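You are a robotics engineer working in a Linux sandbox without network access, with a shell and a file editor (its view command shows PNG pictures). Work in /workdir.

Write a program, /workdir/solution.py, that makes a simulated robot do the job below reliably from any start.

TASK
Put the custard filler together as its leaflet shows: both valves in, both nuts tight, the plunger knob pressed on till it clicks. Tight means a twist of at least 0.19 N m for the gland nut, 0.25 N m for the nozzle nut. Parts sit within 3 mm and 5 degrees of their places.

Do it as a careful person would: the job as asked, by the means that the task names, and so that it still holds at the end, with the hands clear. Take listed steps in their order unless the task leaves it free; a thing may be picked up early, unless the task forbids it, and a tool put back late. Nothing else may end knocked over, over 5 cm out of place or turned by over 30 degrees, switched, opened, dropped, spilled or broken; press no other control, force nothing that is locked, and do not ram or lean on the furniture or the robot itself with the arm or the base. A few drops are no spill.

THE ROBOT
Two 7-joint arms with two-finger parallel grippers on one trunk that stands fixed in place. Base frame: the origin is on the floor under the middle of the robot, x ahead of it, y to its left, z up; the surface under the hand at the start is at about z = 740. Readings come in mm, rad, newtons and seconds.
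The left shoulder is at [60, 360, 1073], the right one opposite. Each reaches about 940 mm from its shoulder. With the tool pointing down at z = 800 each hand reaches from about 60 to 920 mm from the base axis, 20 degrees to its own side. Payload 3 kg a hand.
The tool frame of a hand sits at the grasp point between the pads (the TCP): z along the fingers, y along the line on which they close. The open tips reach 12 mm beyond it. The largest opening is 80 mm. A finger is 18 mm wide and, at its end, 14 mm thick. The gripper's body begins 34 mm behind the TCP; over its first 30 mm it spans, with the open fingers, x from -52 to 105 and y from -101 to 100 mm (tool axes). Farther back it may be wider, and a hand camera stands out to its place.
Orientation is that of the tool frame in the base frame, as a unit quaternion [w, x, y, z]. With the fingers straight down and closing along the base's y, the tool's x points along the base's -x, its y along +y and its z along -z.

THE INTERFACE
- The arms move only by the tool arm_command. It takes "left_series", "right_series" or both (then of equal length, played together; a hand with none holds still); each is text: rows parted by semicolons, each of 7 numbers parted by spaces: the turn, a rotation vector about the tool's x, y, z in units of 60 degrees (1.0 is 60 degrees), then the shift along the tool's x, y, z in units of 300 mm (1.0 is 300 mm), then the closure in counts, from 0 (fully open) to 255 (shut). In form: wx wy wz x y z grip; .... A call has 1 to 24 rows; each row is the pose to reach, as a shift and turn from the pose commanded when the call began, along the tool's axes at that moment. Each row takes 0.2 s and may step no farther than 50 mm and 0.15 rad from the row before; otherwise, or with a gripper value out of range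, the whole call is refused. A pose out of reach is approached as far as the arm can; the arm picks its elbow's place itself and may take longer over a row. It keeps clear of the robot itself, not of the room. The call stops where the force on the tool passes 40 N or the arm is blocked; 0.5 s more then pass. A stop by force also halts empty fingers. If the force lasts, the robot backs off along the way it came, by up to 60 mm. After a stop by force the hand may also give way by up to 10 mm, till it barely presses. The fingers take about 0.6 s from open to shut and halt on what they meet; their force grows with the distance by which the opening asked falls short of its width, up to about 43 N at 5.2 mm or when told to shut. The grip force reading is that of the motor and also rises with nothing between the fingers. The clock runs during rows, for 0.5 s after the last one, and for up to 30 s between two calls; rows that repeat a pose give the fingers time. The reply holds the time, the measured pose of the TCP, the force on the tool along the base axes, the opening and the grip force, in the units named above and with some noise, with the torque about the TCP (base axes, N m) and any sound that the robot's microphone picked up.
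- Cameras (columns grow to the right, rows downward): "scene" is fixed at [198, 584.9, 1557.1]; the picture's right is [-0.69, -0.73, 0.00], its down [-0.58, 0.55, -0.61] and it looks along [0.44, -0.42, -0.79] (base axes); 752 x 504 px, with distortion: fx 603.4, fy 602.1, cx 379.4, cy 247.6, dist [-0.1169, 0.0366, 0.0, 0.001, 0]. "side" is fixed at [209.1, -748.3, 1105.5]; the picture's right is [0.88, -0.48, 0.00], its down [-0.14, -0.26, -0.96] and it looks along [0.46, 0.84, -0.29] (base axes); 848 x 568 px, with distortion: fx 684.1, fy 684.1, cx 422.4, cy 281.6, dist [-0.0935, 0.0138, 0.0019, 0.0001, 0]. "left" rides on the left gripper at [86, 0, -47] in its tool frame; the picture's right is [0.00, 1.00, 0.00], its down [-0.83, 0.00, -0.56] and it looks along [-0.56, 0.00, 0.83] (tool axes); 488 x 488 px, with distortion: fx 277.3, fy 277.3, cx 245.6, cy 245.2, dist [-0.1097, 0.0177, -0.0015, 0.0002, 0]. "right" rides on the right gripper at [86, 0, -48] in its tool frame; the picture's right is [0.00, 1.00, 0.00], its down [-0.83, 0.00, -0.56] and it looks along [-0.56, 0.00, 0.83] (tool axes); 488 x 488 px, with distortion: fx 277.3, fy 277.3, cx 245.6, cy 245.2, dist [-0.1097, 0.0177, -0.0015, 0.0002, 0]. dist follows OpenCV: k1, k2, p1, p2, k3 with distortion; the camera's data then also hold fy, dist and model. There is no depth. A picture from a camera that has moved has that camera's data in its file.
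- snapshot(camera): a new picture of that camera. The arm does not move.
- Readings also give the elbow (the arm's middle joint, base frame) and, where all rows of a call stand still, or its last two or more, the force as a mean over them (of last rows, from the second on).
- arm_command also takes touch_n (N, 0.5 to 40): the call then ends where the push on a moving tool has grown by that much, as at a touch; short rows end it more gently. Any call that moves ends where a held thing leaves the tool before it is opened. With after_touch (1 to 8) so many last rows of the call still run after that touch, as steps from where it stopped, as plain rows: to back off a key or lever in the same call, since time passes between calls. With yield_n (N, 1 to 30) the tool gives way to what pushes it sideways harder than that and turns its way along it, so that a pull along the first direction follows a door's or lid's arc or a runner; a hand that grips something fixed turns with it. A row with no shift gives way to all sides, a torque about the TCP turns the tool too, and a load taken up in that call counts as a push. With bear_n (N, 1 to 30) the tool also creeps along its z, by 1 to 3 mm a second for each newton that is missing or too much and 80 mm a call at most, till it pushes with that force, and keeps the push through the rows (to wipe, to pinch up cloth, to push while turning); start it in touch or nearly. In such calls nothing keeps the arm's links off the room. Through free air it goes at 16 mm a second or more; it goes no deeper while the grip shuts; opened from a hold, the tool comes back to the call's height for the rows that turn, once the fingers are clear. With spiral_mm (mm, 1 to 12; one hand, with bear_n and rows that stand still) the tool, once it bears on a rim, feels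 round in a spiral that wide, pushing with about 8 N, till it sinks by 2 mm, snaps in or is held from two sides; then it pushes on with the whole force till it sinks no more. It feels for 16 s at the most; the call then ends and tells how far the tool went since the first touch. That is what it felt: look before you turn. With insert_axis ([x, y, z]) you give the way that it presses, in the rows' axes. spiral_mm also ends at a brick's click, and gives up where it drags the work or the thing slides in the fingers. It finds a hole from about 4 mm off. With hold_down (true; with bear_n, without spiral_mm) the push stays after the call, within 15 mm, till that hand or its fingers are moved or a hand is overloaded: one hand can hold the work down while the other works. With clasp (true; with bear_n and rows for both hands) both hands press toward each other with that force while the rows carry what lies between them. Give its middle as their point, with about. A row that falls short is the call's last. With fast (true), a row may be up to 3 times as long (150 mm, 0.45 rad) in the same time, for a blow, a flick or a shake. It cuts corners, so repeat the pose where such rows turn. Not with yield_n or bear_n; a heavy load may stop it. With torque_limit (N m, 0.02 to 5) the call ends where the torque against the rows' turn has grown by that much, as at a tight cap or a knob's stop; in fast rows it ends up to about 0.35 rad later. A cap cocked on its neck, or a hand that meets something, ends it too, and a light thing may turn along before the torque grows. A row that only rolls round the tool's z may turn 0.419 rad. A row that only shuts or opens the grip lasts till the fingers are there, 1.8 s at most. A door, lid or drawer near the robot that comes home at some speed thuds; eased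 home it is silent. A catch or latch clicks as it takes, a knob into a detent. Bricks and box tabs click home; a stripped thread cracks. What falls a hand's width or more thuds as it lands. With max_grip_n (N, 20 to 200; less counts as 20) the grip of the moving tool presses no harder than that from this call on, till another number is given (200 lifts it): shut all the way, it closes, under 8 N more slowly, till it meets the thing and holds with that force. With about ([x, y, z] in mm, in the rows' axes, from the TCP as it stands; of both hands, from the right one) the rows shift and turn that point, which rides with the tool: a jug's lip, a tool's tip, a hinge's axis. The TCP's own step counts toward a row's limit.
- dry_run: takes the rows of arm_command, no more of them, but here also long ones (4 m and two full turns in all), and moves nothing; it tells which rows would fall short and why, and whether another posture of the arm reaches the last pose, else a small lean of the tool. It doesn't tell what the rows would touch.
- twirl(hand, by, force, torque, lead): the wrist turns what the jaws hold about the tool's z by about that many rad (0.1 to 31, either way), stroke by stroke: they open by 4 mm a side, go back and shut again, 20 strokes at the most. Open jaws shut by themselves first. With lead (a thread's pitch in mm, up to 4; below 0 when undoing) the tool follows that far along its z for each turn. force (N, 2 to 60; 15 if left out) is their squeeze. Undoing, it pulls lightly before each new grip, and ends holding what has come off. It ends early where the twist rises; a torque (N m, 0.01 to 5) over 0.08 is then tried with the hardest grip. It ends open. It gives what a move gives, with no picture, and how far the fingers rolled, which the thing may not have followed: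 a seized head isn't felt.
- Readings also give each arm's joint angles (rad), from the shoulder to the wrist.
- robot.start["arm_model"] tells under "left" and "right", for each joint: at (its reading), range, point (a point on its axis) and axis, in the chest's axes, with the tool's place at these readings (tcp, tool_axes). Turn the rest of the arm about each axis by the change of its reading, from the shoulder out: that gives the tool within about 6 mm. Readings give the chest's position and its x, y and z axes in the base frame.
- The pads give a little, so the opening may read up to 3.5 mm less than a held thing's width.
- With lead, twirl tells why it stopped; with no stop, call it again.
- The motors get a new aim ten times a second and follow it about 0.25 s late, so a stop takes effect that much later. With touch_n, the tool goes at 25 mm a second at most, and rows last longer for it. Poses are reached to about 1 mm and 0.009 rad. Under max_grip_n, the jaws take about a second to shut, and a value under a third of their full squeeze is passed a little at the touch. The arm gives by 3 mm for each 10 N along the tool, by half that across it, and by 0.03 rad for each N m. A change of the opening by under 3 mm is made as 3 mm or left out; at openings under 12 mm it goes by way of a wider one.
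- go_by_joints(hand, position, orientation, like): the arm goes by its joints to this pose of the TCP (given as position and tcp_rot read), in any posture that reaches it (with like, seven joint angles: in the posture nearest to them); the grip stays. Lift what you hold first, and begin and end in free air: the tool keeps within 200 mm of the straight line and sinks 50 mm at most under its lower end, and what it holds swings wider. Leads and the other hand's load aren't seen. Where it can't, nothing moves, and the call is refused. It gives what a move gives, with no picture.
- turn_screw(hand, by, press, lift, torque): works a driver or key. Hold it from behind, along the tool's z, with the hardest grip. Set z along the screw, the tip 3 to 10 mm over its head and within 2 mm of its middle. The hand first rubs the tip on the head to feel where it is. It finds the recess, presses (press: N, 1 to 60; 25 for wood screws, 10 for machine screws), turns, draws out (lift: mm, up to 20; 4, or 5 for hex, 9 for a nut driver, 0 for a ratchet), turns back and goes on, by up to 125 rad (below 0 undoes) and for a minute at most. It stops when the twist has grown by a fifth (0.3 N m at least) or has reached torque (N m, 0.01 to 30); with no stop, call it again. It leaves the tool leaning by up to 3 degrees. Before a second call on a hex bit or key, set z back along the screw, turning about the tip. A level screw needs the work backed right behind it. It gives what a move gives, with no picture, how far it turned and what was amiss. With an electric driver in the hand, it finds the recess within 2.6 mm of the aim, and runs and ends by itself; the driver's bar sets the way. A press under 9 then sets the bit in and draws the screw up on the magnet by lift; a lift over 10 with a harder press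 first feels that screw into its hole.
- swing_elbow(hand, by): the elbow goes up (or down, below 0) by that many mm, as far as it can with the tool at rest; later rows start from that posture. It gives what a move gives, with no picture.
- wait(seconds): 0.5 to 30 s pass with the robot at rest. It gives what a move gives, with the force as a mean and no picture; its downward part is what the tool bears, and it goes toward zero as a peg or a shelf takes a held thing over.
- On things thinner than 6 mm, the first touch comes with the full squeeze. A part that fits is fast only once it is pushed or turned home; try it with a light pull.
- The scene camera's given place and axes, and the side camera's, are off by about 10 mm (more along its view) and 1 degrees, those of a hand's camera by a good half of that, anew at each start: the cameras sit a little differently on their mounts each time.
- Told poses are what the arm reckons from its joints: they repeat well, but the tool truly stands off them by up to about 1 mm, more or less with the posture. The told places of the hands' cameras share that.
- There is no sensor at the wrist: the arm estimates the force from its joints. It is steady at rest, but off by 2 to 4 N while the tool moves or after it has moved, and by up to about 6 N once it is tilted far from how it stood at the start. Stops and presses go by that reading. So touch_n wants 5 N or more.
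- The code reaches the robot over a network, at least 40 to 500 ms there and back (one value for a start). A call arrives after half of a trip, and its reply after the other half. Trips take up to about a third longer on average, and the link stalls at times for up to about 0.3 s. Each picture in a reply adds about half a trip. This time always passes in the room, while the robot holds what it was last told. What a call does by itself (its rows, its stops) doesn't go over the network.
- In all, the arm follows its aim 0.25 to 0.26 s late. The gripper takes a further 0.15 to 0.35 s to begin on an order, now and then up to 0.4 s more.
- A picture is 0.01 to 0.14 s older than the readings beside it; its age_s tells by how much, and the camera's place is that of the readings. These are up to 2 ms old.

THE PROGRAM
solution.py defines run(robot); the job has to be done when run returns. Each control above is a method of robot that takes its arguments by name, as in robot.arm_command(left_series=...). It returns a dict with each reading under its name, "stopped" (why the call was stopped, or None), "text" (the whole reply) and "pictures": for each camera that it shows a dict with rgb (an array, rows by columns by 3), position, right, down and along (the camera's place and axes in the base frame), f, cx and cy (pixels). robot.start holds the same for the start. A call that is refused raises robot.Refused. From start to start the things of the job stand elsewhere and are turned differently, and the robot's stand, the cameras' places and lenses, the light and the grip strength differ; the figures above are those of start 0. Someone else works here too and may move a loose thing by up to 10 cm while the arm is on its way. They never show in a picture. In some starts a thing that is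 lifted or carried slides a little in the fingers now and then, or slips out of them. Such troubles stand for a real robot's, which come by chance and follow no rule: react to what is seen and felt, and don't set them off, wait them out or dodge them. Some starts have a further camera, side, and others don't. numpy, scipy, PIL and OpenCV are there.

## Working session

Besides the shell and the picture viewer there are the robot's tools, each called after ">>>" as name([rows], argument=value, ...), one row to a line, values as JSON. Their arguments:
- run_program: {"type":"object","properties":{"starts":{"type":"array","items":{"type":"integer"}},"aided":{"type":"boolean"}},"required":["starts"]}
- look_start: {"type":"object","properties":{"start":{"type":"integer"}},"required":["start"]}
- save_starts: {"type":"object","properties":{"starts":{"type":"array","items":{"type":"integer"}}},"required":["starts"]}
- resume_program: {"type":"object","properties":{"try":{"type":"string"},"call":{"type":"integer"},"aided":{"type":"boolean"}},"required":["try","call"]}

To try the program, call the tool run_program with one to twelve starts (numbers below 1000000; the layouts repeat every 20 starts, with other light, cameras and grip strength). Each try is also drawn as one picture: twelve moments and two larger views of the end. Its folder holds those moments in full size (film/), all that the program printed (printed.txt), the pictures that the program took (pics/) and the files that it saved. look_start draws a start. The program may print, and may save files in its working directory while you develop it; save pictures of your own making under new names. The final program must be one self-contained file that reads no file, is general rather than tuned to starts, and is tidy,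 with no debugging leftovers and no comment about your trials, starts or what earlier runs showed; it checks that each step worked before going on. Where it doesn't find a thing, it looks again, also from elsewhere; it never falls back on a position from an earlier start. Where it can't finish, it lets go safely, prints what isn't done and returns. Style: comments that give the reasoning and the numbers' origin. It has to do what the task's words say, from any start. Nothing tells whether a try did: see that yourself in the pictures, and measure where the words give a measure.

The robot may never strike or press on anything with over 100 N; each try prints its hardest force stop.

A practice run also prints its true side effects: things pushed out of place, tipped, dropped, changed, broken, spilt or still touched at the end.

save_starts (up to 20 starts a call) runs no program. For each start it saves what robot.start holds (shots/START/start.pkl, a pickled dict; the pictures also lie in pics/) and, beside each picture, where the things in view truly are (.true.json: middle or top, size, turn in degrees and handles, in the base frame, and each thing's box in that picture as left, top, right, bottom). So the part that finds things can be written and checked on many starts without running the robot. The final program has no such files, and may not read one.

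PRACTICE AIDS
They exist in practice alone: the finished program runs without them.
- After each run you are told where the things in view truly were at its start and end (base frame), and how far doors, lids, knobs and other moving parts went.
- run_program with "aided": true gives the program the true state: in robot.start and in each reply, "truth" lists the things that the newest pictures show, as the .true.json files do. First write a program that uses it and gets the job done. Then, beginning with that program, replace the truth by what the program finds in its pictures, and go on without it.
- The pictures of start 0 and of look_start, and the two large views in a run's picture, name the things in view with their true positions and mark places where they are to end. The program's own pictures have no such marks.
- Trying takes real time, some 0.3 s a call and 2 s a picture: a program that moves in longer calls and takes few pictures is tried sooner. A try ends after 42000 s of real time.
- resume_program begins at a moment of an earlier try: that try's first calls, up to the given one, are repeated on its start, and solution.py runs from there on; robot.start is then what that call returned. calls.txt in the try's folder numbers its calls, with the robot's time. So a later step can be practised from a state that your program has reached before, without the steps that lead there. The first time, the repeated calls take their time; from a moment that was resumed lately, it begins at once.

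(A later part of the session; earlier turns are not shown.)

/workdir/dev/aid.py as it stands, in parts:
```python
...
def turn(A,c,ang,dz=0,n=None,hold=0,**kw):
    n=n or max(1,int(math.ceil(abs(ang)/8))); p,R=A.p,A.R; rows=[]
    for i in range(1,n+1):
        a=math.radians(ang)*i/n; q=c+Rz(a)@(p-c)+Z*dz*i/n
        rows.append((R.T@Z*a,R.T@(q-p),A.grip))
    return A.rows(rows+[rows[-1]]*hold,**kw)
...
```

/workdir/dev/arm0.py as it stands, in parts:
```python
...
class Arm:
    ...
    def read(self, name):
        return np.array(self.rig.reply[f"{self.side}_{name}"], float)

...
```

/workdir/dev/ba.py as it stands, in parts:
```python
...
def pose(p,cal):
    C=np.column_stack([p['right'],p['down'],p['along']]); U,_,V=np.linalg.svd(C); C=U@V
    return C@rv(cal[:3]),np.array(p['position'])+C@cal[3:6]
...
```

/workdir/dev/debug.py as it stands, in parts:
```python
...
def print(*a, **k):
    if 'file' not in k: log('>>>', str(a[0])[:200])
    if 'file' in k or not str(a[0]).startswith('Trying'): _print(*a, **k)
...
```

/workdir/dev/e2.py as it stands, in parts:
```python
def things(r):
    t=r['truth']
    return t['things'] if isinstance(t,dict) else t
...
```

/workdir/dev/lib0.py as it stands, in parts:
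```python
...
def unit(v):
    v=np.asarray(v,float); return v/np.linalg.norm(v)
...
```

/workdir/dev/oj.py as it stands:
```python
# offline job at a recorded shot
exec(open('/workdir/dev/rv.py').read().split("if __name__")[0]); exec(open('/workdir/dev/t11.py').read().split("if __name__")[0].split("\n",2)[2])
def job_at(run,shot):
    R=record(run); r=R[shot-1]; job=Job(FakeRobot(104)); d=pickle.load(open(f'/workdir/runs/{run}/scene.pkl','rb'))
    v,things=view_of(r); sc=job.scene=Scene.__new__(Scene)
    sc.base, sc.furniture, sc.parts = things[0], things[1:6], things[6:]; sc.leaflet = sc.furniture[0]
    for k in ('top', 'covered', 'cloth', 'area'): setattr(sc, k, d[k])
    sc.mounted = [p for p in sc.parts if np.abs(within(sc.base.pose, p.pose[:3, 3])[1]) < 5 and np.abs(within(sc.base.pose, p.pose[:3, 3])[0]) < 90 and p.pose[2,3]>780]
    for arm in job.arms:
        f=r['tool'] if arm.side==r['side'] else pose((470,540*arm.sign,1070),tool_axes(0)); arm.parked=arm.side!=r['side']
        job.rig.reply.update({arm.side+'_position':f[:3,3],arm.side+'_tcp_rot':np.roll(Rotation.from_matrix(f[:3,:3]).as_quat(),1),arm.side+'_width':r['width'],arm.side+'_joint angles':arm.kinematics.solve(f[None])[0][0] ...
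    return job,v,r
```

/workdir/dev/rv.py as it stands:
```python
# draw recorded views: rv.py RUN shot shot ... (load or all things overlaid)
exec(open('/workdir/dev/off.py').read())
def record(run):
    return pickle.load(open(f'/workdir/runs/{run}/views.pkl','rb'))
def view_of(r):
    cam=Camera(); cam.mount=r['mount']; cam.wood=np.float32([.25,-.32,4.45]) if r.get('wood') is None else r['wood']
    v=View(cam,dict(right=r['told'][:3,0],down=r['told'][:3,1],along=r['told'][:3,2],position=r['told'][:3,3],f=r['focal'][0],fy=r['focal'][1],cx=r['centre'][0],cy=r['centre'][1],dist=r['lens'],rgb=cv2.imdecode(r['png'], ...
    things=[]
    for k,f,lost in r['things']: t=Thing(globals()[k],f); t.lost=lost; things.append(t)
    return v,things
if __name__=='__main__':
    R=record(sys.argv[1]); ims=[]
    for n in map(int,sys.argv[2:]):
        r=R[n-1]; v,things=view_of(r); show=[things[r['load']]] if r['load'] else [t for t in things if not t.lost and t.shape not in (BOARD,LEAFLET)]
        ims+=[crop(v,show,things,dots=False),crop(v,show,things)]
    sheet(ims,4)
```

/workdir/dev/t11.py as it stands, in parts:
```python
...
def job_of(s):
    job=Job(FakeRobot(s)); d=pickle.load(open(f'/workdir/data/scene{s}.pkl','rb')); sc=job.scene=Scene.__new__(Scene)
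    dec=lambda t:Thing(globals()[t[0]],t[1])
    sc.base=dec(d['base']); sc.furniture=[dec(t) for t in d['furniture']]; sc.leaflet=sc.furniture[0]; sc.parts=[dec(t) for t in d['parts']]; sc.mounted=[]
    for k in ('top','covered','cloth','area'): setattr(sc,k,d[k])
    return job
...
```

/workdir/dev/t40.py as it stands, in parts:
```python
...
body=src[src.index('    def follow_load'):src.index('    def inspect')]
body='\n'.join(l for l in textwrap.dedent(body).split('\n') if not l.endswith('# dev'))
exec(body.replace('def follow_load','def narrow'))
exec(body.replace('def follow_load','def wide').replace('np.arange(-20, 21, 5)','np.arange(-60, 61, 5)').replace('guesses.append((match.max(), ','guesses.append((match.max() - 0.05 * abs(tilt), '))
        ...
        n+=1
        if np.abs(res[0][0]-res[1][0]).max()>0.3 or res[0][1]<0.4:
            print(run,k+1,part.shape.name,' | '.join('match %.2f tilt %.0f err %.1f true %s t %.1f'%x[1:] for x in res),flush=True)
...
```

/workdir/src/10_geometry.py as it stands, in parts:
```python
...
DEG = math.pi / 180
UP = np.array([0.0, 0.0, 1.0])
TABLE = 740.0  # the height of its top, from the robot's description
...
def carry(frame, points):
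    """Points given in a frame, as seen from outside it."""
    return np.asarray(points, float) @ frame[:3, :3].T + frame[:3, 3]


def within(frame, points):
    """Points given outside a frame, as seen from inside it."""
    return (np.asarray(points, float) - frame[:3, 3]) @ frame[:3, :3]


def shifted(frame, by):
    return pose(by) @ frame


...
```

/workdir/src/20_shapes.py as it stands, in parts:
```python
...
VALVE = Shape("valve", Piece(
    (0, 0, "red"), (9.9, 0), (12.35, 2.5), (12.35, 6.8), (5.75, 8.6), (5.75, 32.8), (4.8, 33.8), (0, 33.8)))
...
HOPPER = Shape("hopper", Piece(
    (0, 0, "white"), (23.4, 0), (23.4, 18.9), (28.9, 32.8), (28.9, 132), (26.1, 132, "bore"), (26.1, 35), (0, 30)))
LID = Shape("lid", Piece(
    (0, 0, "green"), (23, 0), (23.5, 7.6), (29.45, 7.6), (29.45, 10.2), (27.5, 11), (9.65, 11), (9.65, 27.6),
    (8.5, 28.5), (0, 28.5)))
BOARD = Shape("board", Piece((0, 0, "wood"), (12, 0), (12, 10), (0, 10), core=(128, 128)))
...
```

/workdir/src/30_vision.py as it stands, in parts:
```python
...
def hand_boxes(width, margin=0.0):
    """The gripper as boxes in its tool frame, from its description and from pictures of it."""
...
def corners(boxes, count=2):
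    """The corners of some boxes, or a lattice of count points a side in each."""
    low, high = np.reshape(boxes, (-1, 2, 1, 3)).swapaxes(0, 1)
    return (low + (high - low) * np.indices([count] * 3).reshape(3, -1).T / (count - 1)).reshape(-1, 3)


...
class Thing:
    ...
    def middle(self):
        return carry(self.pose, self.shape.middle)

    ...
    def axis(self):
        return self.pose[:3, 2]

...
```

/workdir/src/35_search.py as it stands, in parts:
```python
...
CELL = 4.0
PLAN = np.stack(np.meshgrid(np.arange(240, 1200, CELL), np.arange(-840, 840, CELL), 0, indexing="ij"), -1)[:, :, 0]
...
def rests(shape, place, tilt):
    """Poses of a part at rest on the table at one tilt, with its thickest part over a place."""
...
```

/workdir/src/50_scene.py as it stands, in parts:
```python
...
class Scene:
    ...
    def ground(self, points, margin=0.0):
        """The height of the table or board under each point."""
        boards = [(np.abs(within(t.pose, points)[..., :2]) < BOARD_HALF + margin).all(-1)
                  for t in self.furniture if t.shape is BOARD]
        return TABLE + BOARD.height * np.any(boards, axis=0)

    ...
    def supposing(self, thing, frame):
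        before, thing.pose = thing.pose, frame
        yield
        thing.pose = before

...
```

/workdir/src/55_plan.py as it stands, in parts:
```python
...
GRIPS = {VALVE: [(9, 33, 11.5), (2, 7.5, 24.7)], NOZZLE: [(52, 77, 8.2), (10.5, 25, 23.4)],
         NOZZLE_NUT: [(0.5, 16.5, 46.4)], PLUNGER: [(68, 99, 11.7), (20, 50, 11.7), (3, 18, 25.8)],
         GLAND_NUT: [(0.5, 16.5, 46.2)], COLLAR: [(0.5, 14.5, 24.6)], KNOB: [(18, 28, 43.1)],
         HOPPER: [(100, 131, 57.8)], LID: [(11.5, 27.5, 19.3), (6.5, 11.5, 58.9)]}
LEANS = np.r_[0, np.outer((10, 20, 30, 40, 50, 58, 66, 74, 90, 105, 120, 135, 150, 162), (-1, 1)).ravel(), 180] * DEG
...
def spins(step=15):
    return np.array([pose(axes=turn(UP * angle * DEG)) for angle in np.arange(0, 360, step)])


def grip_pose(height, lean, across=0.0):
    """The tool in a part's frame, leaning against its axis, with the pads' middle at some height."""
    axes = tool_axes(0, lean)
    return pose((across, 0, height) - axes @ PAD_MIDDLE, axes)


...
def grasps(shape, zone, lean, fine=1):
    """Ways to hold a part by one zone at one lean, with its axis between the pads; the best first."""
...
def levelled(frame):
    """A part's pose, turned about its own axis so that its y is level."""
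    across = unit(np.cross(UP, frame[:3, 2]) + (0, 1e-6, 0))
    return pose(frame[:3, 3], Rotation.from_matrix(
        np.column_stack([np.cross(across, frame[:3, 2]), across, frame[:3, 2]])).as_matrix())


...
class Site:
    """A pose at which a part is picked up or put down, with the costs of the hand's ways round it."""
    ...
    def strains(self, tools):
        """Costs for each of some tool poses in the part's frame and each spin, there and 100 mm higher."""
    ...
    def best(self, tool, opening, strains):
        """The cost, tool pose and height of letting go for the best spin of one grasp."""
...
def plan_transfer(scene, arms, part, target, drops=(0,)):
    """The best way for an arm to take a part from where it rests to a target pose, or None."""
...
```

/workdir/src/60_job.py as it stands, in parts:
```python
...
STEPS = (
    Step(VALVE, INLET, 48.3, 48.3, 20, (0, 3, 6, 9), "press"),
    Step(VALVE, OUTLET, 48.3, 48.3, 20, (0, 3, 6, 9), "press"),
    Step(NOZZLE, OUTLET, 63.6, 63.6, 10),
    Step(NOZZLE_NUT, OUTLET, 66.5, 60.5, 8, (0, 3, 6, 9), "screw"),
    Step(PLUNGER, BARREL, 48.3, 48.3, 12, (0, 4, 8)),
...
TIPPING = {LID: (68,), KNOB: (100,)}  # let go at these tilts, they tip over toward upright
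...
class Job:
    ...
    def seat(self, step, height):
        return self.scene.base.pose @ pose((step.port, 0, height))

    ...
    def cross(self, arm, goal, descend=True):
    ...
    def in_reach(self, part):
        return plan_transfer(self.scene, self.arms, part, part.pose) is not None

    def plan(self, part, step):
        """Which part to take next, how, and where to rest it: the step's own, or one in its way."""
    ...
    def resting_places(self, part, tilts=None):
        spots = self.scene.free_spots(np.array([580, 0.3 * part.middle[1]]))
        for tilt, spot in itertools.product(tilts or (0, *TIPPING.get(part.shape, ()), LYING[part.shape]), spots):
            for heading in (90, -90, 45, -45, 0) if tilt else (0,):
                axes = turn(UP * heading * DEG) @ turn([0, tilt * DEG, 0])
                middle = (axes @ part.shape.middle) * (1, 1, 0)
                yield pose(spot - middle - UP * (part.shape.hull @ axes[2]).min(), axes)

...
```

View /workdir/runs/049_start1369/film.png

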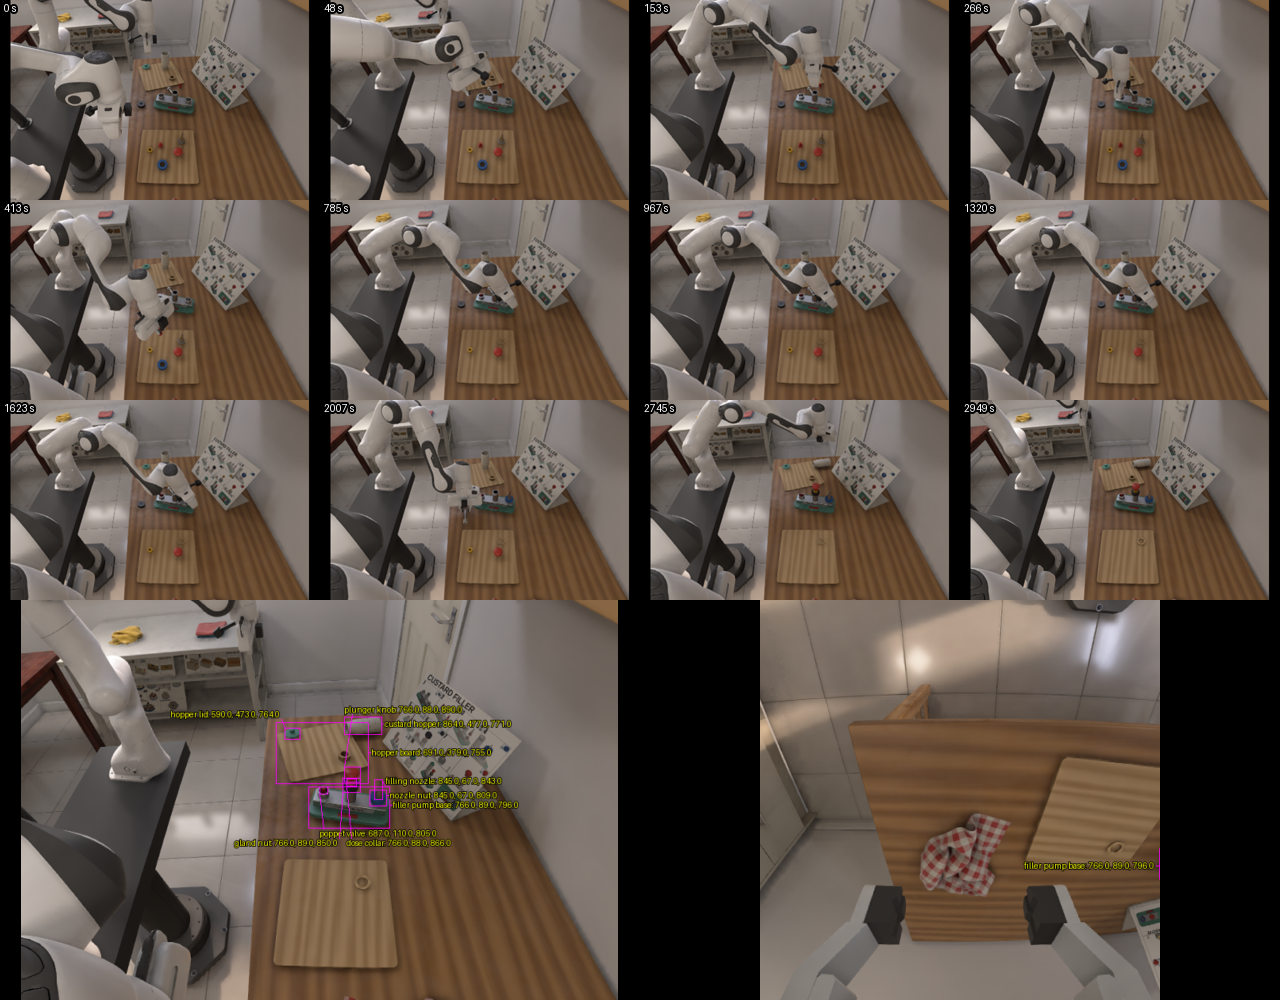

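```bash
cd /workdir && awk '/PICK plunger/{f=1} /PICK gland/{f=0} f' runs/049_start1369/log.txt | cut -c1-200; echo; awk '/PICK plunger/{f=1} /PICK gland/{f=0} f' runs/049_start1336/log.txt | cut -c1-200; ls runs/049*/views.pkl
```

```text
1858.9 PICK plunger call 1254 left lean -105 cost 4.3 at [755.2 178.7 761.2] tilt 80 tool [105.9 -24.8  -0. ] grip [ 8.9  0.  29.8]
1885.0   follow #59 plunger moved [2.9 1.4 0.1] share 1.00 match 0.53 err [-0.8 -1.   0.3] tilt 80.2/80
1892.4   follow #60 plunger moved [ 1.5  0.1 -0.1] share 1.00 match 0.42 err [ 0.7 -0.9  0.3] tilt 80.2/80
1892.4 >>> Trying again: the plunger has shifted.
1892.4 PICK plunger call 1263 left lean -105 cost 4.3 at [759.7 180.1 761.3] tilt 80 tool [106.  -24.8  -0. ] grip [ 8.9  0.  29.8]
1909.7   follow #61 plunger moved [ 0. -0. -0.] share 1.00 match 0.52 err [ 0.7 -0.9  0.2] tilt 80.2/80
1914.0   follow #62 plunger moved [0.2 0.1 0. ] share 1.00 match 0.43 err [ 0.9 -0.8  0.2] tilt 80.2/80
1921.3   gripped width 11.1 force 31.3
1921.3 SET_DOWN  call 1275
1932.2   load #63 moved [-0.5 -0.4 -0.4] turn 0.2 match 0.56 err [0.5 0.2 0.5] tilt 94.9/95
1947.6   bear 2.5:5/2 2.5:2/1
1947.6   let go: foot [-140.9 -176.8   14.7] F [0.9 0.3 1.7]
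1953.1 FIND_AGAIN plunger call 1290
1970.3    guess [584.6   3.9 750.8] 0.64
1970.3   found [584.6   3.9 750.8] tilt 95 err [ 0.6 -0.1  0.8] tilt 95.0/95
1970.3 PICK plunger call 1303 left lean -74 cost 6.5 at [584.6   3.9 750.8] tilt 95 tool [-91.1  21.   -0. ] grip [ 8.9  0.  87.8]
1994.0   follow #67 plunger moved [-0. -0.  0.] share 1.00 match 0.58 err [ 0.6 -0.2  0.9] tilt 95.0/95
2003.0   follow #68 plunger moved [ 0.  -0.3  0.8] share 1.00 match 0.46 err [ 0.6 -0.5  1.7] tilt 95.0/95
2010.1   gripped width 10.7 force 30.8
2010.1 INSERT  call 1315
2010.1    call 1317 left row 12: the held thing left the tool ['heard: thud'] [584.3  42.9 978.9] F [ 0.5 -0.6  0.3] w 0.0
2013.1 >>> Trying again: the plunger slipped out of the fingers.
2013.1 FIND_AGAIN plunger call 1317
2029.8    guess [594.1  51.4 750.7] 0.7
2029.8   found [594.1  51.4 750.7] tilt 95 err [ 1.1 -0.6  0.7] tilt 95.0/95
2029.8 PICK plunger call 1330 left lean -74 cost 7.7 at [594.1  51.4 750.7] tilt 95 tool [-92.2  21.   -0. ] grip [ 7.9  0.  43.7]
2058.9   follow #72 plunger moved [ 0.1  0.  -0. ] share 0.95 match 0.63 err [ 1.2 -0.6  0.7] tilt 95.0/95
2067.7   follow #73 plunger moved [-0.1  0.1 -0.1] share 1.00 match 0.52 err [ 1.1 -0.5  0.6] tilt 95.0/95
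2075.0   gripped width 11.1 force 31.1
2075.0 SET_DOWN  call 1342
2075.0    call 1344 left row 5: the held thing left the tool  [594.2  45.6 847.3] F [ 1.2 -0.8 -1.1] w 0.0
2076.9 >>> Trying again: the plunger slipped out of the fingers.
2076.9 FIND_AGAIN plunger call 1344
2094.8    guess [602.1  89.8 751.6] 0.69
2094.8   found [602.1  89.8 751.6] tilt 95 err [ 1.1 -1.2  1.6] tilt 95.0/95
2094.8 PICK plunger call 1357 left lean 50 cost 7.1 at [602.1  89.8 751.6] tilt 95 tool [ 86.8 -45.    0. ] grip [-9.5  0.  97.4]
2116.1   follow #77 plunger moved [ 0.1  0.1 -0. ] share 1.00 match 0.65 err [ 1.2 -1.1  1.6] tilt 95.0/95
2123.9   follow #78 plunger moved [-0.1  1.3 -0.1] share 1.00 match 0.62 err [1.1 0.3 1.5] tilt 95.0/95
2130.2   gripped width 10.7 force 31.3
2130.2 INSERT  call 1368
2142.2    POSTURE swing_elbow left 39  from [-0.5  0.8  1.   1.9 -0.   0.1 -0.8] to [-0.2  0.6  0.7  1.8  0.9  0.2 -1.4] moved [-0.1 -0.5  0.1]
2144.0   follow #79 base moved [0. 0. 0.] share 0.10 match 0.21 err [ 0.6 -0.   0.6] tilt 0.0/0
2144.0   load #79 moved [-0.5  0.6 -0.2] turn -0.1 match 0.56 err [-1.   1.2  0.9] tilt 0.1/0
2147.4   follow #80 base moved [0. 0. 0.] share 0.18 match 0.31 err [ 0.6 -0.   0.6] tilt 0.0/0
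2147.4   load #80 moved [ 0.1 -0.  -0. ] turn 0.0 match 0.55 err [-0.4  1.2  1.3] tilt 0.1/0
2168.3   bear 42.3:-2/2 13.0:-1/2 4.2:6/1 4.1:9/2 3.9:10/2 4.0:1/1
2168.3    short 0.9 drop 0 aside 0
2168.3   let go: foot [ 0.3  0.8 49.3] F [ 0.4 -1.   0.7]
2171.8 INSPECT  call 1389
2190.1   follow #81 base moved [-0.3  0.1  0. ] share 0.78 match 0.62 err [0.3 0.1 0.6] tilt 0.0/0
2190.1    seated plunger [-0.1 -0.1 -0.3] tilt 0.1 match 0.57 axis [-0.  -0.1 57.3] err [0.2 0.1 0.1] tilt 0.1/0 [81, 82, 83]

 797.6 PICK plunger call 452 left lean 90 cost 4.1 at [563.1  99.2 750.8] tilt 95 tool [-99.4  -5.   -0. ] grip [-8.  0.  9.]
 831.1   follow #55 plunger moved [-1.4  0.2  0. ] share 1.00 match 0.65 err [-1.3 -0.6  0.8] tilt 95.0/95
 844.3   follow #56 plunger moved [ 0.6  0.1 -0.2] share 1.00 match 0.66 err [-0.7 -0.5  0.6] tilt 95.0/95
 851.9   gripped width 24.8 force 29.3
 851.9 SET_DOWN  call 471
 862.3    hyp 0.35 0.45 0.46
 862.3   load #57 moved [ 1.5  0.1 19.2] turn 23.0 match 0.46 err [  0.8  -3.9 -17.6] tilt 118.0/95
 879.1   bear 0.8:3/1 0.8:4/2 0.8:7/2 0.8:2/1
 879.1   let go: foot [ 103.1 -185.2   23.1] F [0.9 0.8 2.1]
 884.5 FIND_AGAIN plunger call 488
 907.6    guess [639.8 252.1 760.4] 0.68
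 907.6   found [639.8 252.1 760.4] tilt 95 err [-0.2  0.1  0.4] tilt 95.0/95
 907.6 PICK plunger call 503 left lean 74 cost 6.8 at [639.8 252.1 760.4] tilt 95 tool [ 90.6 -21.    0. ] grip [-9.9  0.  87.8]
 933.2   follow #61 plunger moved [-0.2  0.  -0. ] share 1.00 match 0.60 err [-0.4  0.1  0.4] tilt 95.0/95
 941.7   follow #62 plunger moved [ 0.  -0.1  0. ] share 1.00 match 0.69 err [-0.4 -0.   0.4] tilt 95.0/95
 949.5   gripped width 10.8 force 28.6
 949.5 INSERT  call 517
 962.5    POSTURE swing_elbow left 115  from [-0.6  1.3  1.3  1.7  0.1  0.7 -1.6] to [-0.4  0.8  0.8  1.6  0.9  0.9 -2.1] moved [0.1 0.1 0.5]
 964.2   follow #63 base moved [0. 0. 0.] share 0.00 match 0.00 err [-0.3  0.4  0.7] tilt 0.0/0
 964.2    hyp 0.33 0.5 0.5
 964.2   load #63 moved [5.1 0.2 4.2] turn -1.6 match 0.50 err [0.1 0.9 0.7] tilt 1.7/4
 964.2 >>> Trying again: the plunger is not held as planned.
 964.2 INSERT  call 525
 965.9   follow #64 base moved [0. 0. 0.] share 0.00 match 0.00 err [-0.3  0.4  0.7] tilt 0.0/0
 965.9   load #64 moved [-0.1 -0.1 -0. ] turn 0.0 match 0.52 err [0.5 1.  0. ] tilt 0.1/2
 969.0   follow #65 base moved [0. 0. 0.] share 0.04 match 0.00 err [-0.3  0.4  0.7] tilt 0.0/0
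 969.0   load #65 moved [-0.1  0.4 -0. ] turn -0.0 match 0.52 err [0.8 0.5 0.7] tilt 0.2/2
 990.0   bear 43.1:-3/3 13.0:-3/3 3.0:-1/3 3.0:4/4 2.9:9/3 2.9:-1/3
 990.0    short -0.1 drop 0 aside 0
 990.0   let go: foot [ 0.   0.2 48.2] F [-0.7 -3.1 -1. ]
 993.6 INSPECT  call 541
1013.3   follow #66 base moved [-0.3 -0.2  0. ] share 0.75 match 0.61 err [-0.6  0.2  0.7] tilt 0.0/0
1013.3    seated plunger [ 0.3 -0.3 -0.2] tilt 0.3 match 0.60 axis [-0.1  0.3 57.3] err [ 0.2 -0.4  0.2] tilt 0.3/0 [68, 67, 66]
runs/049_start1336/views.pkl
runs/049_start1369/views.pkl
runs/049_start1382/views.pkl
runs/049_start1411/views.pkl
runs/049_start1414/views.pkl
```

```bash
cd /workdir && export OPENBLAS_NUM_THREADS=1 && cat > dev/t45.py <<'EOF'
exec(open('/workdir/dev/oj.py').read())
run='049_start1369'; R=record(run); job,v,r=job_at(run,len(R)); sc=job.scene
part=next(p for p in sc.parts if p.shape is HOPPER); part.lost=False; step=STEPS[8]
print(part.middle,part.axis,[p.shape.name for p in sc.mounted], 'in reach',job.in_reach(part))
for _ in range(4):
    t0=time.process_time()
    try: taken,plan,rest=job.plan(part,step)
    except Trouble as e: print(e); break
    print(taken.shape.name,plan.arm.side,plan.grasp.lean/DEG,plan.grasp.pose[:3,3],plan.cost,None if rest is None else (rest[:3,3],rest[:3,2]),time.process_time()-t0)
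    if rest is None: break
    taken.pose=rest
EOF
python dev/t45.py; sed -i 's/HOPPER: \[(100, 131, 57.8)\], LID/HOPPER: [(100, 131, 57.8), (66, 100, 57.8), (33, 66, 57.8), (1, 18, 46.8)],\n         LID/' src/55_plan.py; python dev/t45.py
```

```text
[864.22 477.19 771.64] [ 0.99  0.15 -0.03] ['knob', 'nozzle nut', 'collar', 'valve', 'valve', 'gland nut', 'plunger', 'nozzle'] in reach False
no grasp takes the hopper to its place
[864.22 477.19 771.64] [ 0.99  0.15 -0.03] ['knob', 'nozzle nut', 'collar', 'valve', 'valve', 'gland nut', 'plunger', 'nozzle'] in reach True
hopper left -105.0 [4.93 0.   6.48] 3.816786984238232 (array([568.  ,  82.  , 768.88]), array([0., 1., 0.])) 5.3803233089999996
hopper left 40.0 [ -1.29   0.   129.67] 3.7713387487448706 None 0.5792803230000008
```

```bash
cd /workdir && export OPENBLAS_NUM_THREADS=1 && cat > dev/t46.py <<'EOF'
# fallen parts that have rolled: can the planner get them home?  t46.py tag seed seed ...
exec(open('/workdir/dev/t11.py').read().split("if __name__")[0])
import signal
def h(*a): raise TimeoutError
signal.signal(signal.SIGALRM,h)
CASES=[(0,104),(1,104),(2,102),(2,102),(3,0),(3,90),(3,180),(4,95),(4,95),(5,0),(5,90),(5,180),(6,90),(6,0),(7,62),(7,180),(8,90),(8,90),(9,0),(9,139)]
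def setup(seed):
    rng=np.random.default_rng(seed); i,tilt=CASES[seed%len(CASES)]; s=rng.integers(100,120)
    job=job_of(s); sc=job.scene
    for k,step in enumerate(STEPS):
        side=job.seat(step,0)[1,3]-sc.base.pose[1,3]
        part=max((p for p in sc.parts if p.shape is step.shape and p not in sc.mounted),key=lambda p:side*p.middle[1])
        if k==i: break
        part.pose=job.seat(step,step.home); sc.mounted.append(part)
    tree=cKDTree(np.vstack([carry(t.pose,t.shape.cloud) for t in sc.things(part) if t.shape is not BOARD]+[sc.cloth-UP*45]))
    home=part.middle
    def at(place,axes):
        f=pose(place-axes@part.shape.middle,axes); pts=carry(f,part.shape.cloud); g=sc.ground(place)
        f=shifted(f,UP*(g-pts[:,2].min())); pts=carry(f,part.shape.cloud); cell=tuple(((place[:2]-PLAN[0,0,:2])/CELL).astype(int))
        x,y,z=within(sc.leaflet.pose,pts).T
        ok=(pts[:,2]>sc.ground(pts)-0.01).all() and tree.query(pts)[0].min()>1.5 and 0<cell[0]<len(sc.top) and sc.top[cell] and np.abs(within(sc.base.pose,place)[:2]/(122,58)).max()>1 and not ((np.abs(x)<212)&(z<1)).any()
        return f if ok else None
    while True:
        t=rng.random()*(rng.random()<0.4); place=home*(1-t)+t*sc.base.middle+rng.normal(0,30,3); place[2]=0
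        a=rng.uniform(0,6.3); axes=turn(UP*a)@turn([0,tilt*DEG,0]); f=at(place,axes)
        if f is not None: break
    way=turn(UP*(a+rng.choice([-1,1])*math.pi/2+rng.normal(0,0.4)))[:,0]
    for _ in range(int(rng.exponential(55)/2)):
        place=place+2*way; g=at(place,axes)
        if g is None: break
        f=g
    part.pose=f
    return job,part,step,f'{seed} s{s} {part.shape.name} {tilt} at {part.middle[:2].round()} axis {part.axis.round(1)} base {within(sc.base.pose,part.middle)[:2].round()}'
def settle(sc,taken):
    if taken.shape in TIPPING and abs(taken.tilt/DEG-TIPPING[taken.shape][0])<1:
        to=0 if taken.shape is LID else 62*DEG; m=taken.middle; ax=turn(unit(np.cross(UP,taken.axis))*(to-taken.tilt))@taken.pose[:3,:3]
        f=pose(m-ax@taken.shape.middle,ax); taken.pose=shifted(f,UP*(sc.ground(m)-carry(f,taken.shape.hull)[:,2].min()))
def trial(seed):
    job,part,step,text=setup(seed); sc=job.scene; w=''; t0=time.process_time()
    signal.alarm(150)
    try:
        for _ in range(6):
            taken,plan,rest=job.plan(part,step); w+=('A' if taken is not part else 'v' if rest is not None else '')+f'{plan.grasp.lean/DEG:.0f} '
            if rest is None: break
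            taken.pose=rest; settle(sc,taken)
        else: w+='FAIL loops'
    except (Trouble,TimeoutError) as e: signal.alarm(0); w+=f'FAIL {type(e).__name__} reach {job.in_reach(part)}'
    signal.alarm(0)
    return text+' : '+w+'(%.0fs)'%(time.process_time()-t0)
if __name__=='__main__':
    for seed in map(int,sys.argv[1:]): print(trial(seed),flush=True)
EOF
mkdir -p st; (timeout 1500 python dev/t46.py $(seq 0 199) > st/a1.txt 2>&1 & timeout 1500 python dev/t46.py $(seq 200 399) > st/a2.txt 2>&1; wait); cat st/a?.txt | wc -l; grep -h FAIL st/a?.txt
```

```text
Still running in the background as job /tmp/bash_jobs.1000/5059f3254197 (pid 3590).
```

```bash
cd /workdir && sleep 320; cat st/a?.txt | wc -l; grep -h FAIL st/a?.txt
```

```text
400
1 s109 valve 104 at [ 658. -195.] axis [-0.5  0.8 -0.2] base [ -20. -299.] : v105 v-135 v-135 FAIL TimeoutError reach True(151s)
20 s117 valve 104 at [582. -31.] axis [-0.3  0.9 -0.2] base [ 10. -76.] : FAIL Trouble reach False(32s)
47 s101 plunger 95 at [913. 260.] axis [ 0.  -1.  -0.1] base [ 81. 265.] : FAIL Trouble reach False(2s)
68 s109 plunger 95 at [778. 165.] axis [ 0.9 -0.3 -0.1] base [-6. 80.] : FAIL Trouble reach False(12s)
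140 s112 valve 104 at [953. 125.] axis [-1.   0.2 -0.2] base [-159.  145.] : FAIL Trouble reach False(2s)
212 s100 collar 90 at [516. -32.] axis [ 1. -0.  0.] base [81. 76.] : FAIL Trouble reach False(20s)
261 s109 valve 104 at [ 713. -171.] axis [-0.5  0.8 -0.2] base [  26. -261.] : v105 v-135 v-135 FAIL TimeoutError reach True(148s)
281 s110 valve 104 at [564. 273.] axis [-0.8 -0.6 -0.2] base [-147.  244.] : v-105 v105 v105 FAIL TimeoutError reach True(149s)
286 s106 nozzle nut 180 at [673.  22.] axis [-0.  0. -1.] base [ -9. -83.] : FAIL TimeoutError reach True(150s)
300 s100 valve 104 at [ 599. -125.] axis [-1.   0.1 -0.2] base [-21. 147.] : FAIL Trouble reach False(18s)
366 s100 nozzle nut 180 at [ 588. -116.] axis [ 0. -0. -1.] base [ -8. 141.] : FAIL TimeoutError reach True(147s)
```

```bash
cd /workdir && export OPENBLAS_NUM_THREADS=1 && grep -h valve st/a?.txt | sed 's/ at .* : / : /' | tr '\n' ';' | cut -c1-2200; echo; cat > dev/t47.py <<'EOF'
exec(open('/workdir/dev/t46.py').read().split("if __name__=='__main__':\n    for seed")[0])
job,part,step,text=setup(1); sc=job.scene; print(text)
for rest in list(job.resting_places(part))[:15]:
    with sc.supposing(part,rest):
        out=[]
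        for arm in job.arms:
            site=Site(sc,arm,part,rest); ok=[]
            for zone,lean in itertools.product(GRIPS[VALVE],LEANS):
                st=site.strains([grip_pose((zone[0]+zone[1])/2,lean)])[0]
                g=[w for w in grasps(VALVE,zone,lean) if np.isfinite(st).any() and np.isfinite(site.best(w.pose,w.width+9,st)[0])]
                if g: ok.append('%s%.0f:%d'%('s' if zone[0]>5 else 'f',lean/DEG,len(g)))
            out.append(' '.join(ok))
        print(rest[:3,3].round(),rest[:3,2].round(1),out[0],'| seat',plan_transfer(sc,job.arms,part,job.seat(step,step.rest),step.drops) is not None)
up=pose((600,0,TABLE)); 
for lean in (40,50,58,66,-50,-58):
    for w in grasps(VALVE,GRIPS[VALVE][0],lean*DEG):
        res=[]
        for f in (up, next(iter(rests(VALVE,np.array([600,0,0.]),104)))):
            fr=levelled(f)@spins()@w.pose; tips=corners(hand_boxes(20,1))@fr[:,:3,:3].swapaxes(1,2)+fr[:,None,:3,3]
            res.append((tips[...,2].min(1)-TABLE).max())
        if res[1]>0.5: print(lean,w.pose[:3,3].round(1),round(w.cost,1),np.round(res,1))
EOF
python dev/t47.py
```

```text
0 s117 valve 104 : v105 66 (13s);1 s109 valve 104 : v105 v-135 v-135 FAIL TimeoutError reach True(151s);20 s117 valve 104 : FAIL Trouble reach False(32s);21 s106 valve 104 : v-105 66 (15s);40 s111 valve 104 : 58 (1s);41 s113 valve 104 : v-105 58 (10s);60 s103 valve 104 : v90 58 (10s);61 s108 valve 104 : 66 (1s);80 s118 valve 104 : A0 58 (9s);81 s101 valve 104 : A0 v-105 66 (33s);100 s115 valve 104 : v105 58 (8s);101 s106 valve 104 : v90 66 (9s);120 s106 valve 104 : 58 (2s);121 s105 valve 104 : 50 (2s);140 s112 valve 104 : FAIL Trouble reach False(2s);141 s107 valve 104 : v-105 58 (6s);160 s101 valve 104 : v-120 66 (13s);161 s119 valve 104 : v-105 66 (8s);180 s104 valve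 104 : 58 (1s);181 s113 valve 104 : v105 66 (9s);200 s100 valve 104 : v-105 66 (9s);201 s105 valve 104 : v105 66 (11s);220 s115 valve 104 : 58 (2s);221 s107 valve 104 : 58 (2s);240 s117 valve 104 : 66 (2s);241 s108 valve 104 : 66 (2s);260 s118 valve 104 : A0 58 (5s);261 s109 valve 104 : v105 v-135 v-135 FAIL TimeoutError reach True(148s);280 s107 valve 104 : 66 (1s);281 s110 valve 104 : v-105 v105 v105 FAIL TimeoutError reach True(149s);300 s100 valve 104 : FAIL Trouble reach False(18s);301 s104 valve 104 : v-105 66 (10s);320 s105 valve 104 : v-105 58 (9s);321 s107 valve 104 : v105 58 (6s);340 s101 valve 104 : v-105 50 (19s);341 s118 valve 104 : 58 (1s);360 s117 valve 104 : 58 (2s);361 s114 valve 104 : 66 (1s);380 s111 valve 104 : v-105 50 (30s);381 s115 valve 104 : v-90 58 (12s);

1 s109 valve 104 at [ 658. -195.] axis [-0.5  0.8 -0.2] base [ -20. -299.]
[580.  -8. 740.] [0. 0. 1.] s0:41 s-10:40 s10:40 s-20:37 s20:37 s-30:40 s30:40 s-40:38 s40:1 s-50:40 s-58:34 s-66:12 f0:3 | seat True
[680. -28. 740.] [0. 0. 1.] s0:41 s-10:40 s10:40 s-20:37 s20:37 s-30:40 s30:40 s-40:38 s40:1 s-50:40 s-58:34 s-66:12 f0:3 | seat True
[ 580. -444.  740.] [0. 0. 1.]  | seat True
[644. 304. 750.] [0. 0. 1.] s0:41 s-10:40 s10:40 s-20:37 s20:37 s-30:40 s30:40 s-40:38 s40:23 s-50:40 s-58:34 s-66:12 f0:3 | seat True
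[ 612. -140.  750.] [0. 0. 1.] s0:41 s-10:40 s10:40 s-20:37 s20:37 s-30:40 s30:40 s-40:38 s40:23 s-50:40 s-58:43 s-66:28 f0:3 | seat True
[580. -24. 754.] [ 0.   1.  -0.2] s74:5 s-90:10 s90:10 s-105:18 s105:18 s-120:8 s120:8 s-135:3 f66:39 f74:45 f-90:53 f90:53 f-105:61 f105:61 f-120:46 f120:46 f-135:36 f-150:19 | seat False
[580.   8. 754.] [ 0.  -1.  -0.2] s66:6 s74:5 s-90:10 s90:10 s-105:18 s105:18 s-120:8 s120:8 s-135:3 f50:22 f58:39 f66:39 f74:45 f-90:53 f90:53 f-105:61 f105:61 f-120:46 f120:46 f-135:35 | seat False
[568. -20. 754.] [ 0.7  0.7 -0.2] s66:6 s74:5 s90:10 s-105:18 s105:18 s-120:8 s120:8 s-135:3 f58:39 f66:39 f74:45 f-90:53 f90:53 f-105:61 f105:61 f-120:46 f120:46 f-135:36 f135:12 f-150:34 | seat False
[568.   4. 754.] [ 0.7 -0.7 -0.2] s66:6 s74:5 s-90:10 s90:10 s-105:18 s105:18 s-120:8 s120:8 s-135:3 f66:39 f74:45 f-90:53 f90:53 f-105:61 f105:61 f-120:46 f120:46 f-135:36 f135:12 | seat False
[564.  -8. 754.] [ 1.   0.  -0.2] s74:5 s-90:10 s90:10 s-105:18 s105:18 s-120:8 s120:8 s-135:3 f66:39 f-74:30 f74:45 f-90:53 f90:53 f-105:61 f105:61 f-120:46 f120:46 f-135:36 f135:12 f-150:34 | seat False
[680. -44. 754.] [ 0.   1.  -0.2] s90:10 s-105:7 s105:18 s-120:8 s120:8 f74:5 f90:53 f-105:61 f105:61 f-120:46 f120:46 | seat False
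[680. -12. 754.] [ 0.  -1.  -0.2] s-90:10 s90:10 s-105:18 s105:18 s-120:8 f-90:53 f90:53 f-105:61 f105:5 f-120:44 | seat False
[668. -40. 754.] [ 0.7  0.7 -0.2] s90:10 s-105:8 s105:18 s-120:8 s120:8 s-135:3 f74:45 f-90:18 f90:53 f-105:61 f105:61 f-120:46 f120:46 f-135:36 f-150:19 | seat False
[668. -16. 754.] [ 0.7 -0.7 -0.2] s-90:10 s90:10 s-105:18 s105:18 s-120:8 s120:8 s-135:3 f-90:53 f90:53 f-105:55 f105:55 | seat False
[664. -28. 754.] [ 1.   0.  -0.2] s-105:14 s105:14 s-120:8 s120:8 s-135:3 f-90:48 f90:53 f-105:61 f105:61 f-120:46 f120:46 f-135:36 f135:12 f-150:34 | seat False
58 [-8.7  0.  22.9] 3.1 [-47.9   1.6]
58 [-8.7  0.  26.3] 3.1 [-44.5   0.8]
58 [-9.7  0.  22.9] 3.7 [-47.9   2.6]
58 [-9.7  0.  26.3] 3.7 [-44.5   1.7]
58 [-9.7  0.  29.8] 3.8 [-41.    0.9]
58 [-10.7   0.   26.3] 4.9 [-44.5   2.7]
58 [-10.7   0.   22.9] 4.9 [-47.9   3.5]
58 [-10.7   0.   29.8] 5.0 [-41.    1.9]
66 [-7.8  0.  22.7] 2.6 [-60.8   0.6]
66 [-8.8  0.  22.7] 3.0 [-60.8   1.6]
66 [-8.8  0.  26.1] 3.0 [-57.4   0.8]
66 [-9.8  0.  26.1] 3.6 [-57.4   1.7]
66 [-9.8  0.  22.7] 3.6 [-60.8   2.6]
66 [-9.8  0.  29.5] 3.8 [-54.    0.9]
66 [-10.8   0.   26.1] 4.9 [-57.4   2.7]
66 [-10.8   0.   22.7] 4.9 [-60.8   3.5]
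66 [-10.8   0.   29.5] 5.2 [-54.    1.9]
```

```bash
cd /workdir && export OPENBLAS_NUM_THREADS=1 && python - <<'EOF'
s=open('dev/t40.py').read()
a=s.index("exec(body.replace('def follow_load','def narrow'))"); b=s.index("NAMES=")
s=s[:a]+"exec(body.replace('def follow_load','def narrow').replace('np.arange(-60, 61, 5)','np.arange(-20, 21, 5)'))\nexec(body.replace('def follow_load','def wide'))\n"+s[b:]
open('dev/t40.py','w').write(s.replace("or res[0][1]<0.4:","or res[0][1]<0.4 or res[1][3]>3:"))
EOF
python dev/t40.py 049_start1336 049_start1369 049_start1382 049_start1411 049_start1414; python dev/rv.py 049_start1336 57 63
```

```text
049_start1336 57 plunger match 0.45 tilt 114 err 15.1 true 95 t 0.1 | match 0.46 tilt 118 err 18.1 true 95 t 0.2
049_start1411 61 plunger match 0.64 tilt 0 err 3.4 true 0 t 0.2 | match 0.64 tilt 0 err 3.4 true 0 t 0.3
104 views
```

View /workdir/pics/a.png

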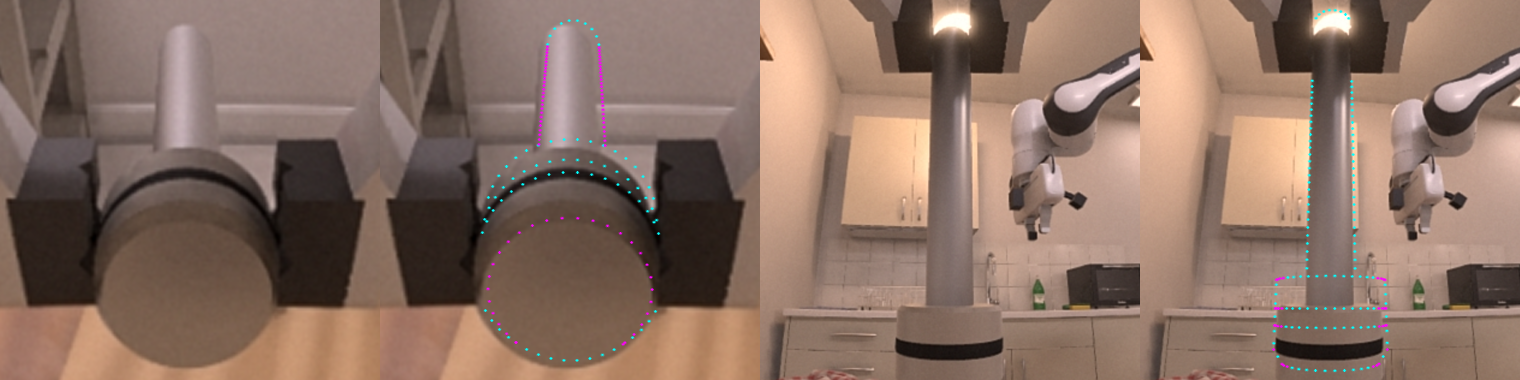

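```bash
cd /workdir && ls && wc -l src/*.py solution.py && diff -r src src_046 | head -80; ls runs | tail -20
```

```text
brief.py
data
dev
fin.py
mk.sh
pics
runs
shots
solution.py
src
src_025
src_027
src_034
src_036
src_044
src_046
st
start0
summ.py
    82 src/10_geometry.py
   169 src/20_shapes.py
   239 src/30_vision.py
   255 src/35_search.py
   269 src/40_arm.py
   125 src/50_scene.py
   159 src/55_plan.py
   616 src/60_job.py
  1904 solution.py
  3818 total
diff -r src/55_plan.py src_046/55_plan.py
9,10c9
<          HOPPER: [(100, 131, 57.8), (66, 100, 57.8), (33, 66, 57.8), (1, 18, 46.8)],
<          LID: [(11.5, 27.5, 19.3), (6.5, 11.5, 58.9)]}
---
>          HOPPER: [(100, 131, 57.8)], LID: [(11.5, 27.5, 19.3), (6.5, 11.5, 58.9)]}
35,36c34
<     # Near the pads' tips, which alone get down to a thin, lying part, each mm counts for the hold.
<     for across, height in itertools.product(np.union1d(np.arange(-9, 9.1, 3 / fine), (-8, -7, 7, 8)), heights):
---
>     for across, height in itertools.product(np.arange(-9, 9.1, 3 / fine), heights):
diff -r src/60_job.py src_046/60_job.py
228,229c228
<         # A seated part has a likeness of 0.4 or more; the steel of an empty port gives up to about 0.25.
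<         return found if near and likeness(found, views, others)[0] > 0.32 else None
---
>         return found if near and likeness(found, views, others)[0] > 0.25 else None
046_start1042
046_start1063
046_start1084
046_start1105
047_start1126
047_start1147
047_start1168
047_start1189
047_start1210
047_start1231
048_start1252
048_start1273
048_start1294
048_start1315
049_start1336
049_start1341
049_start1369
049_start1382
049_start1411
049_start1414
```

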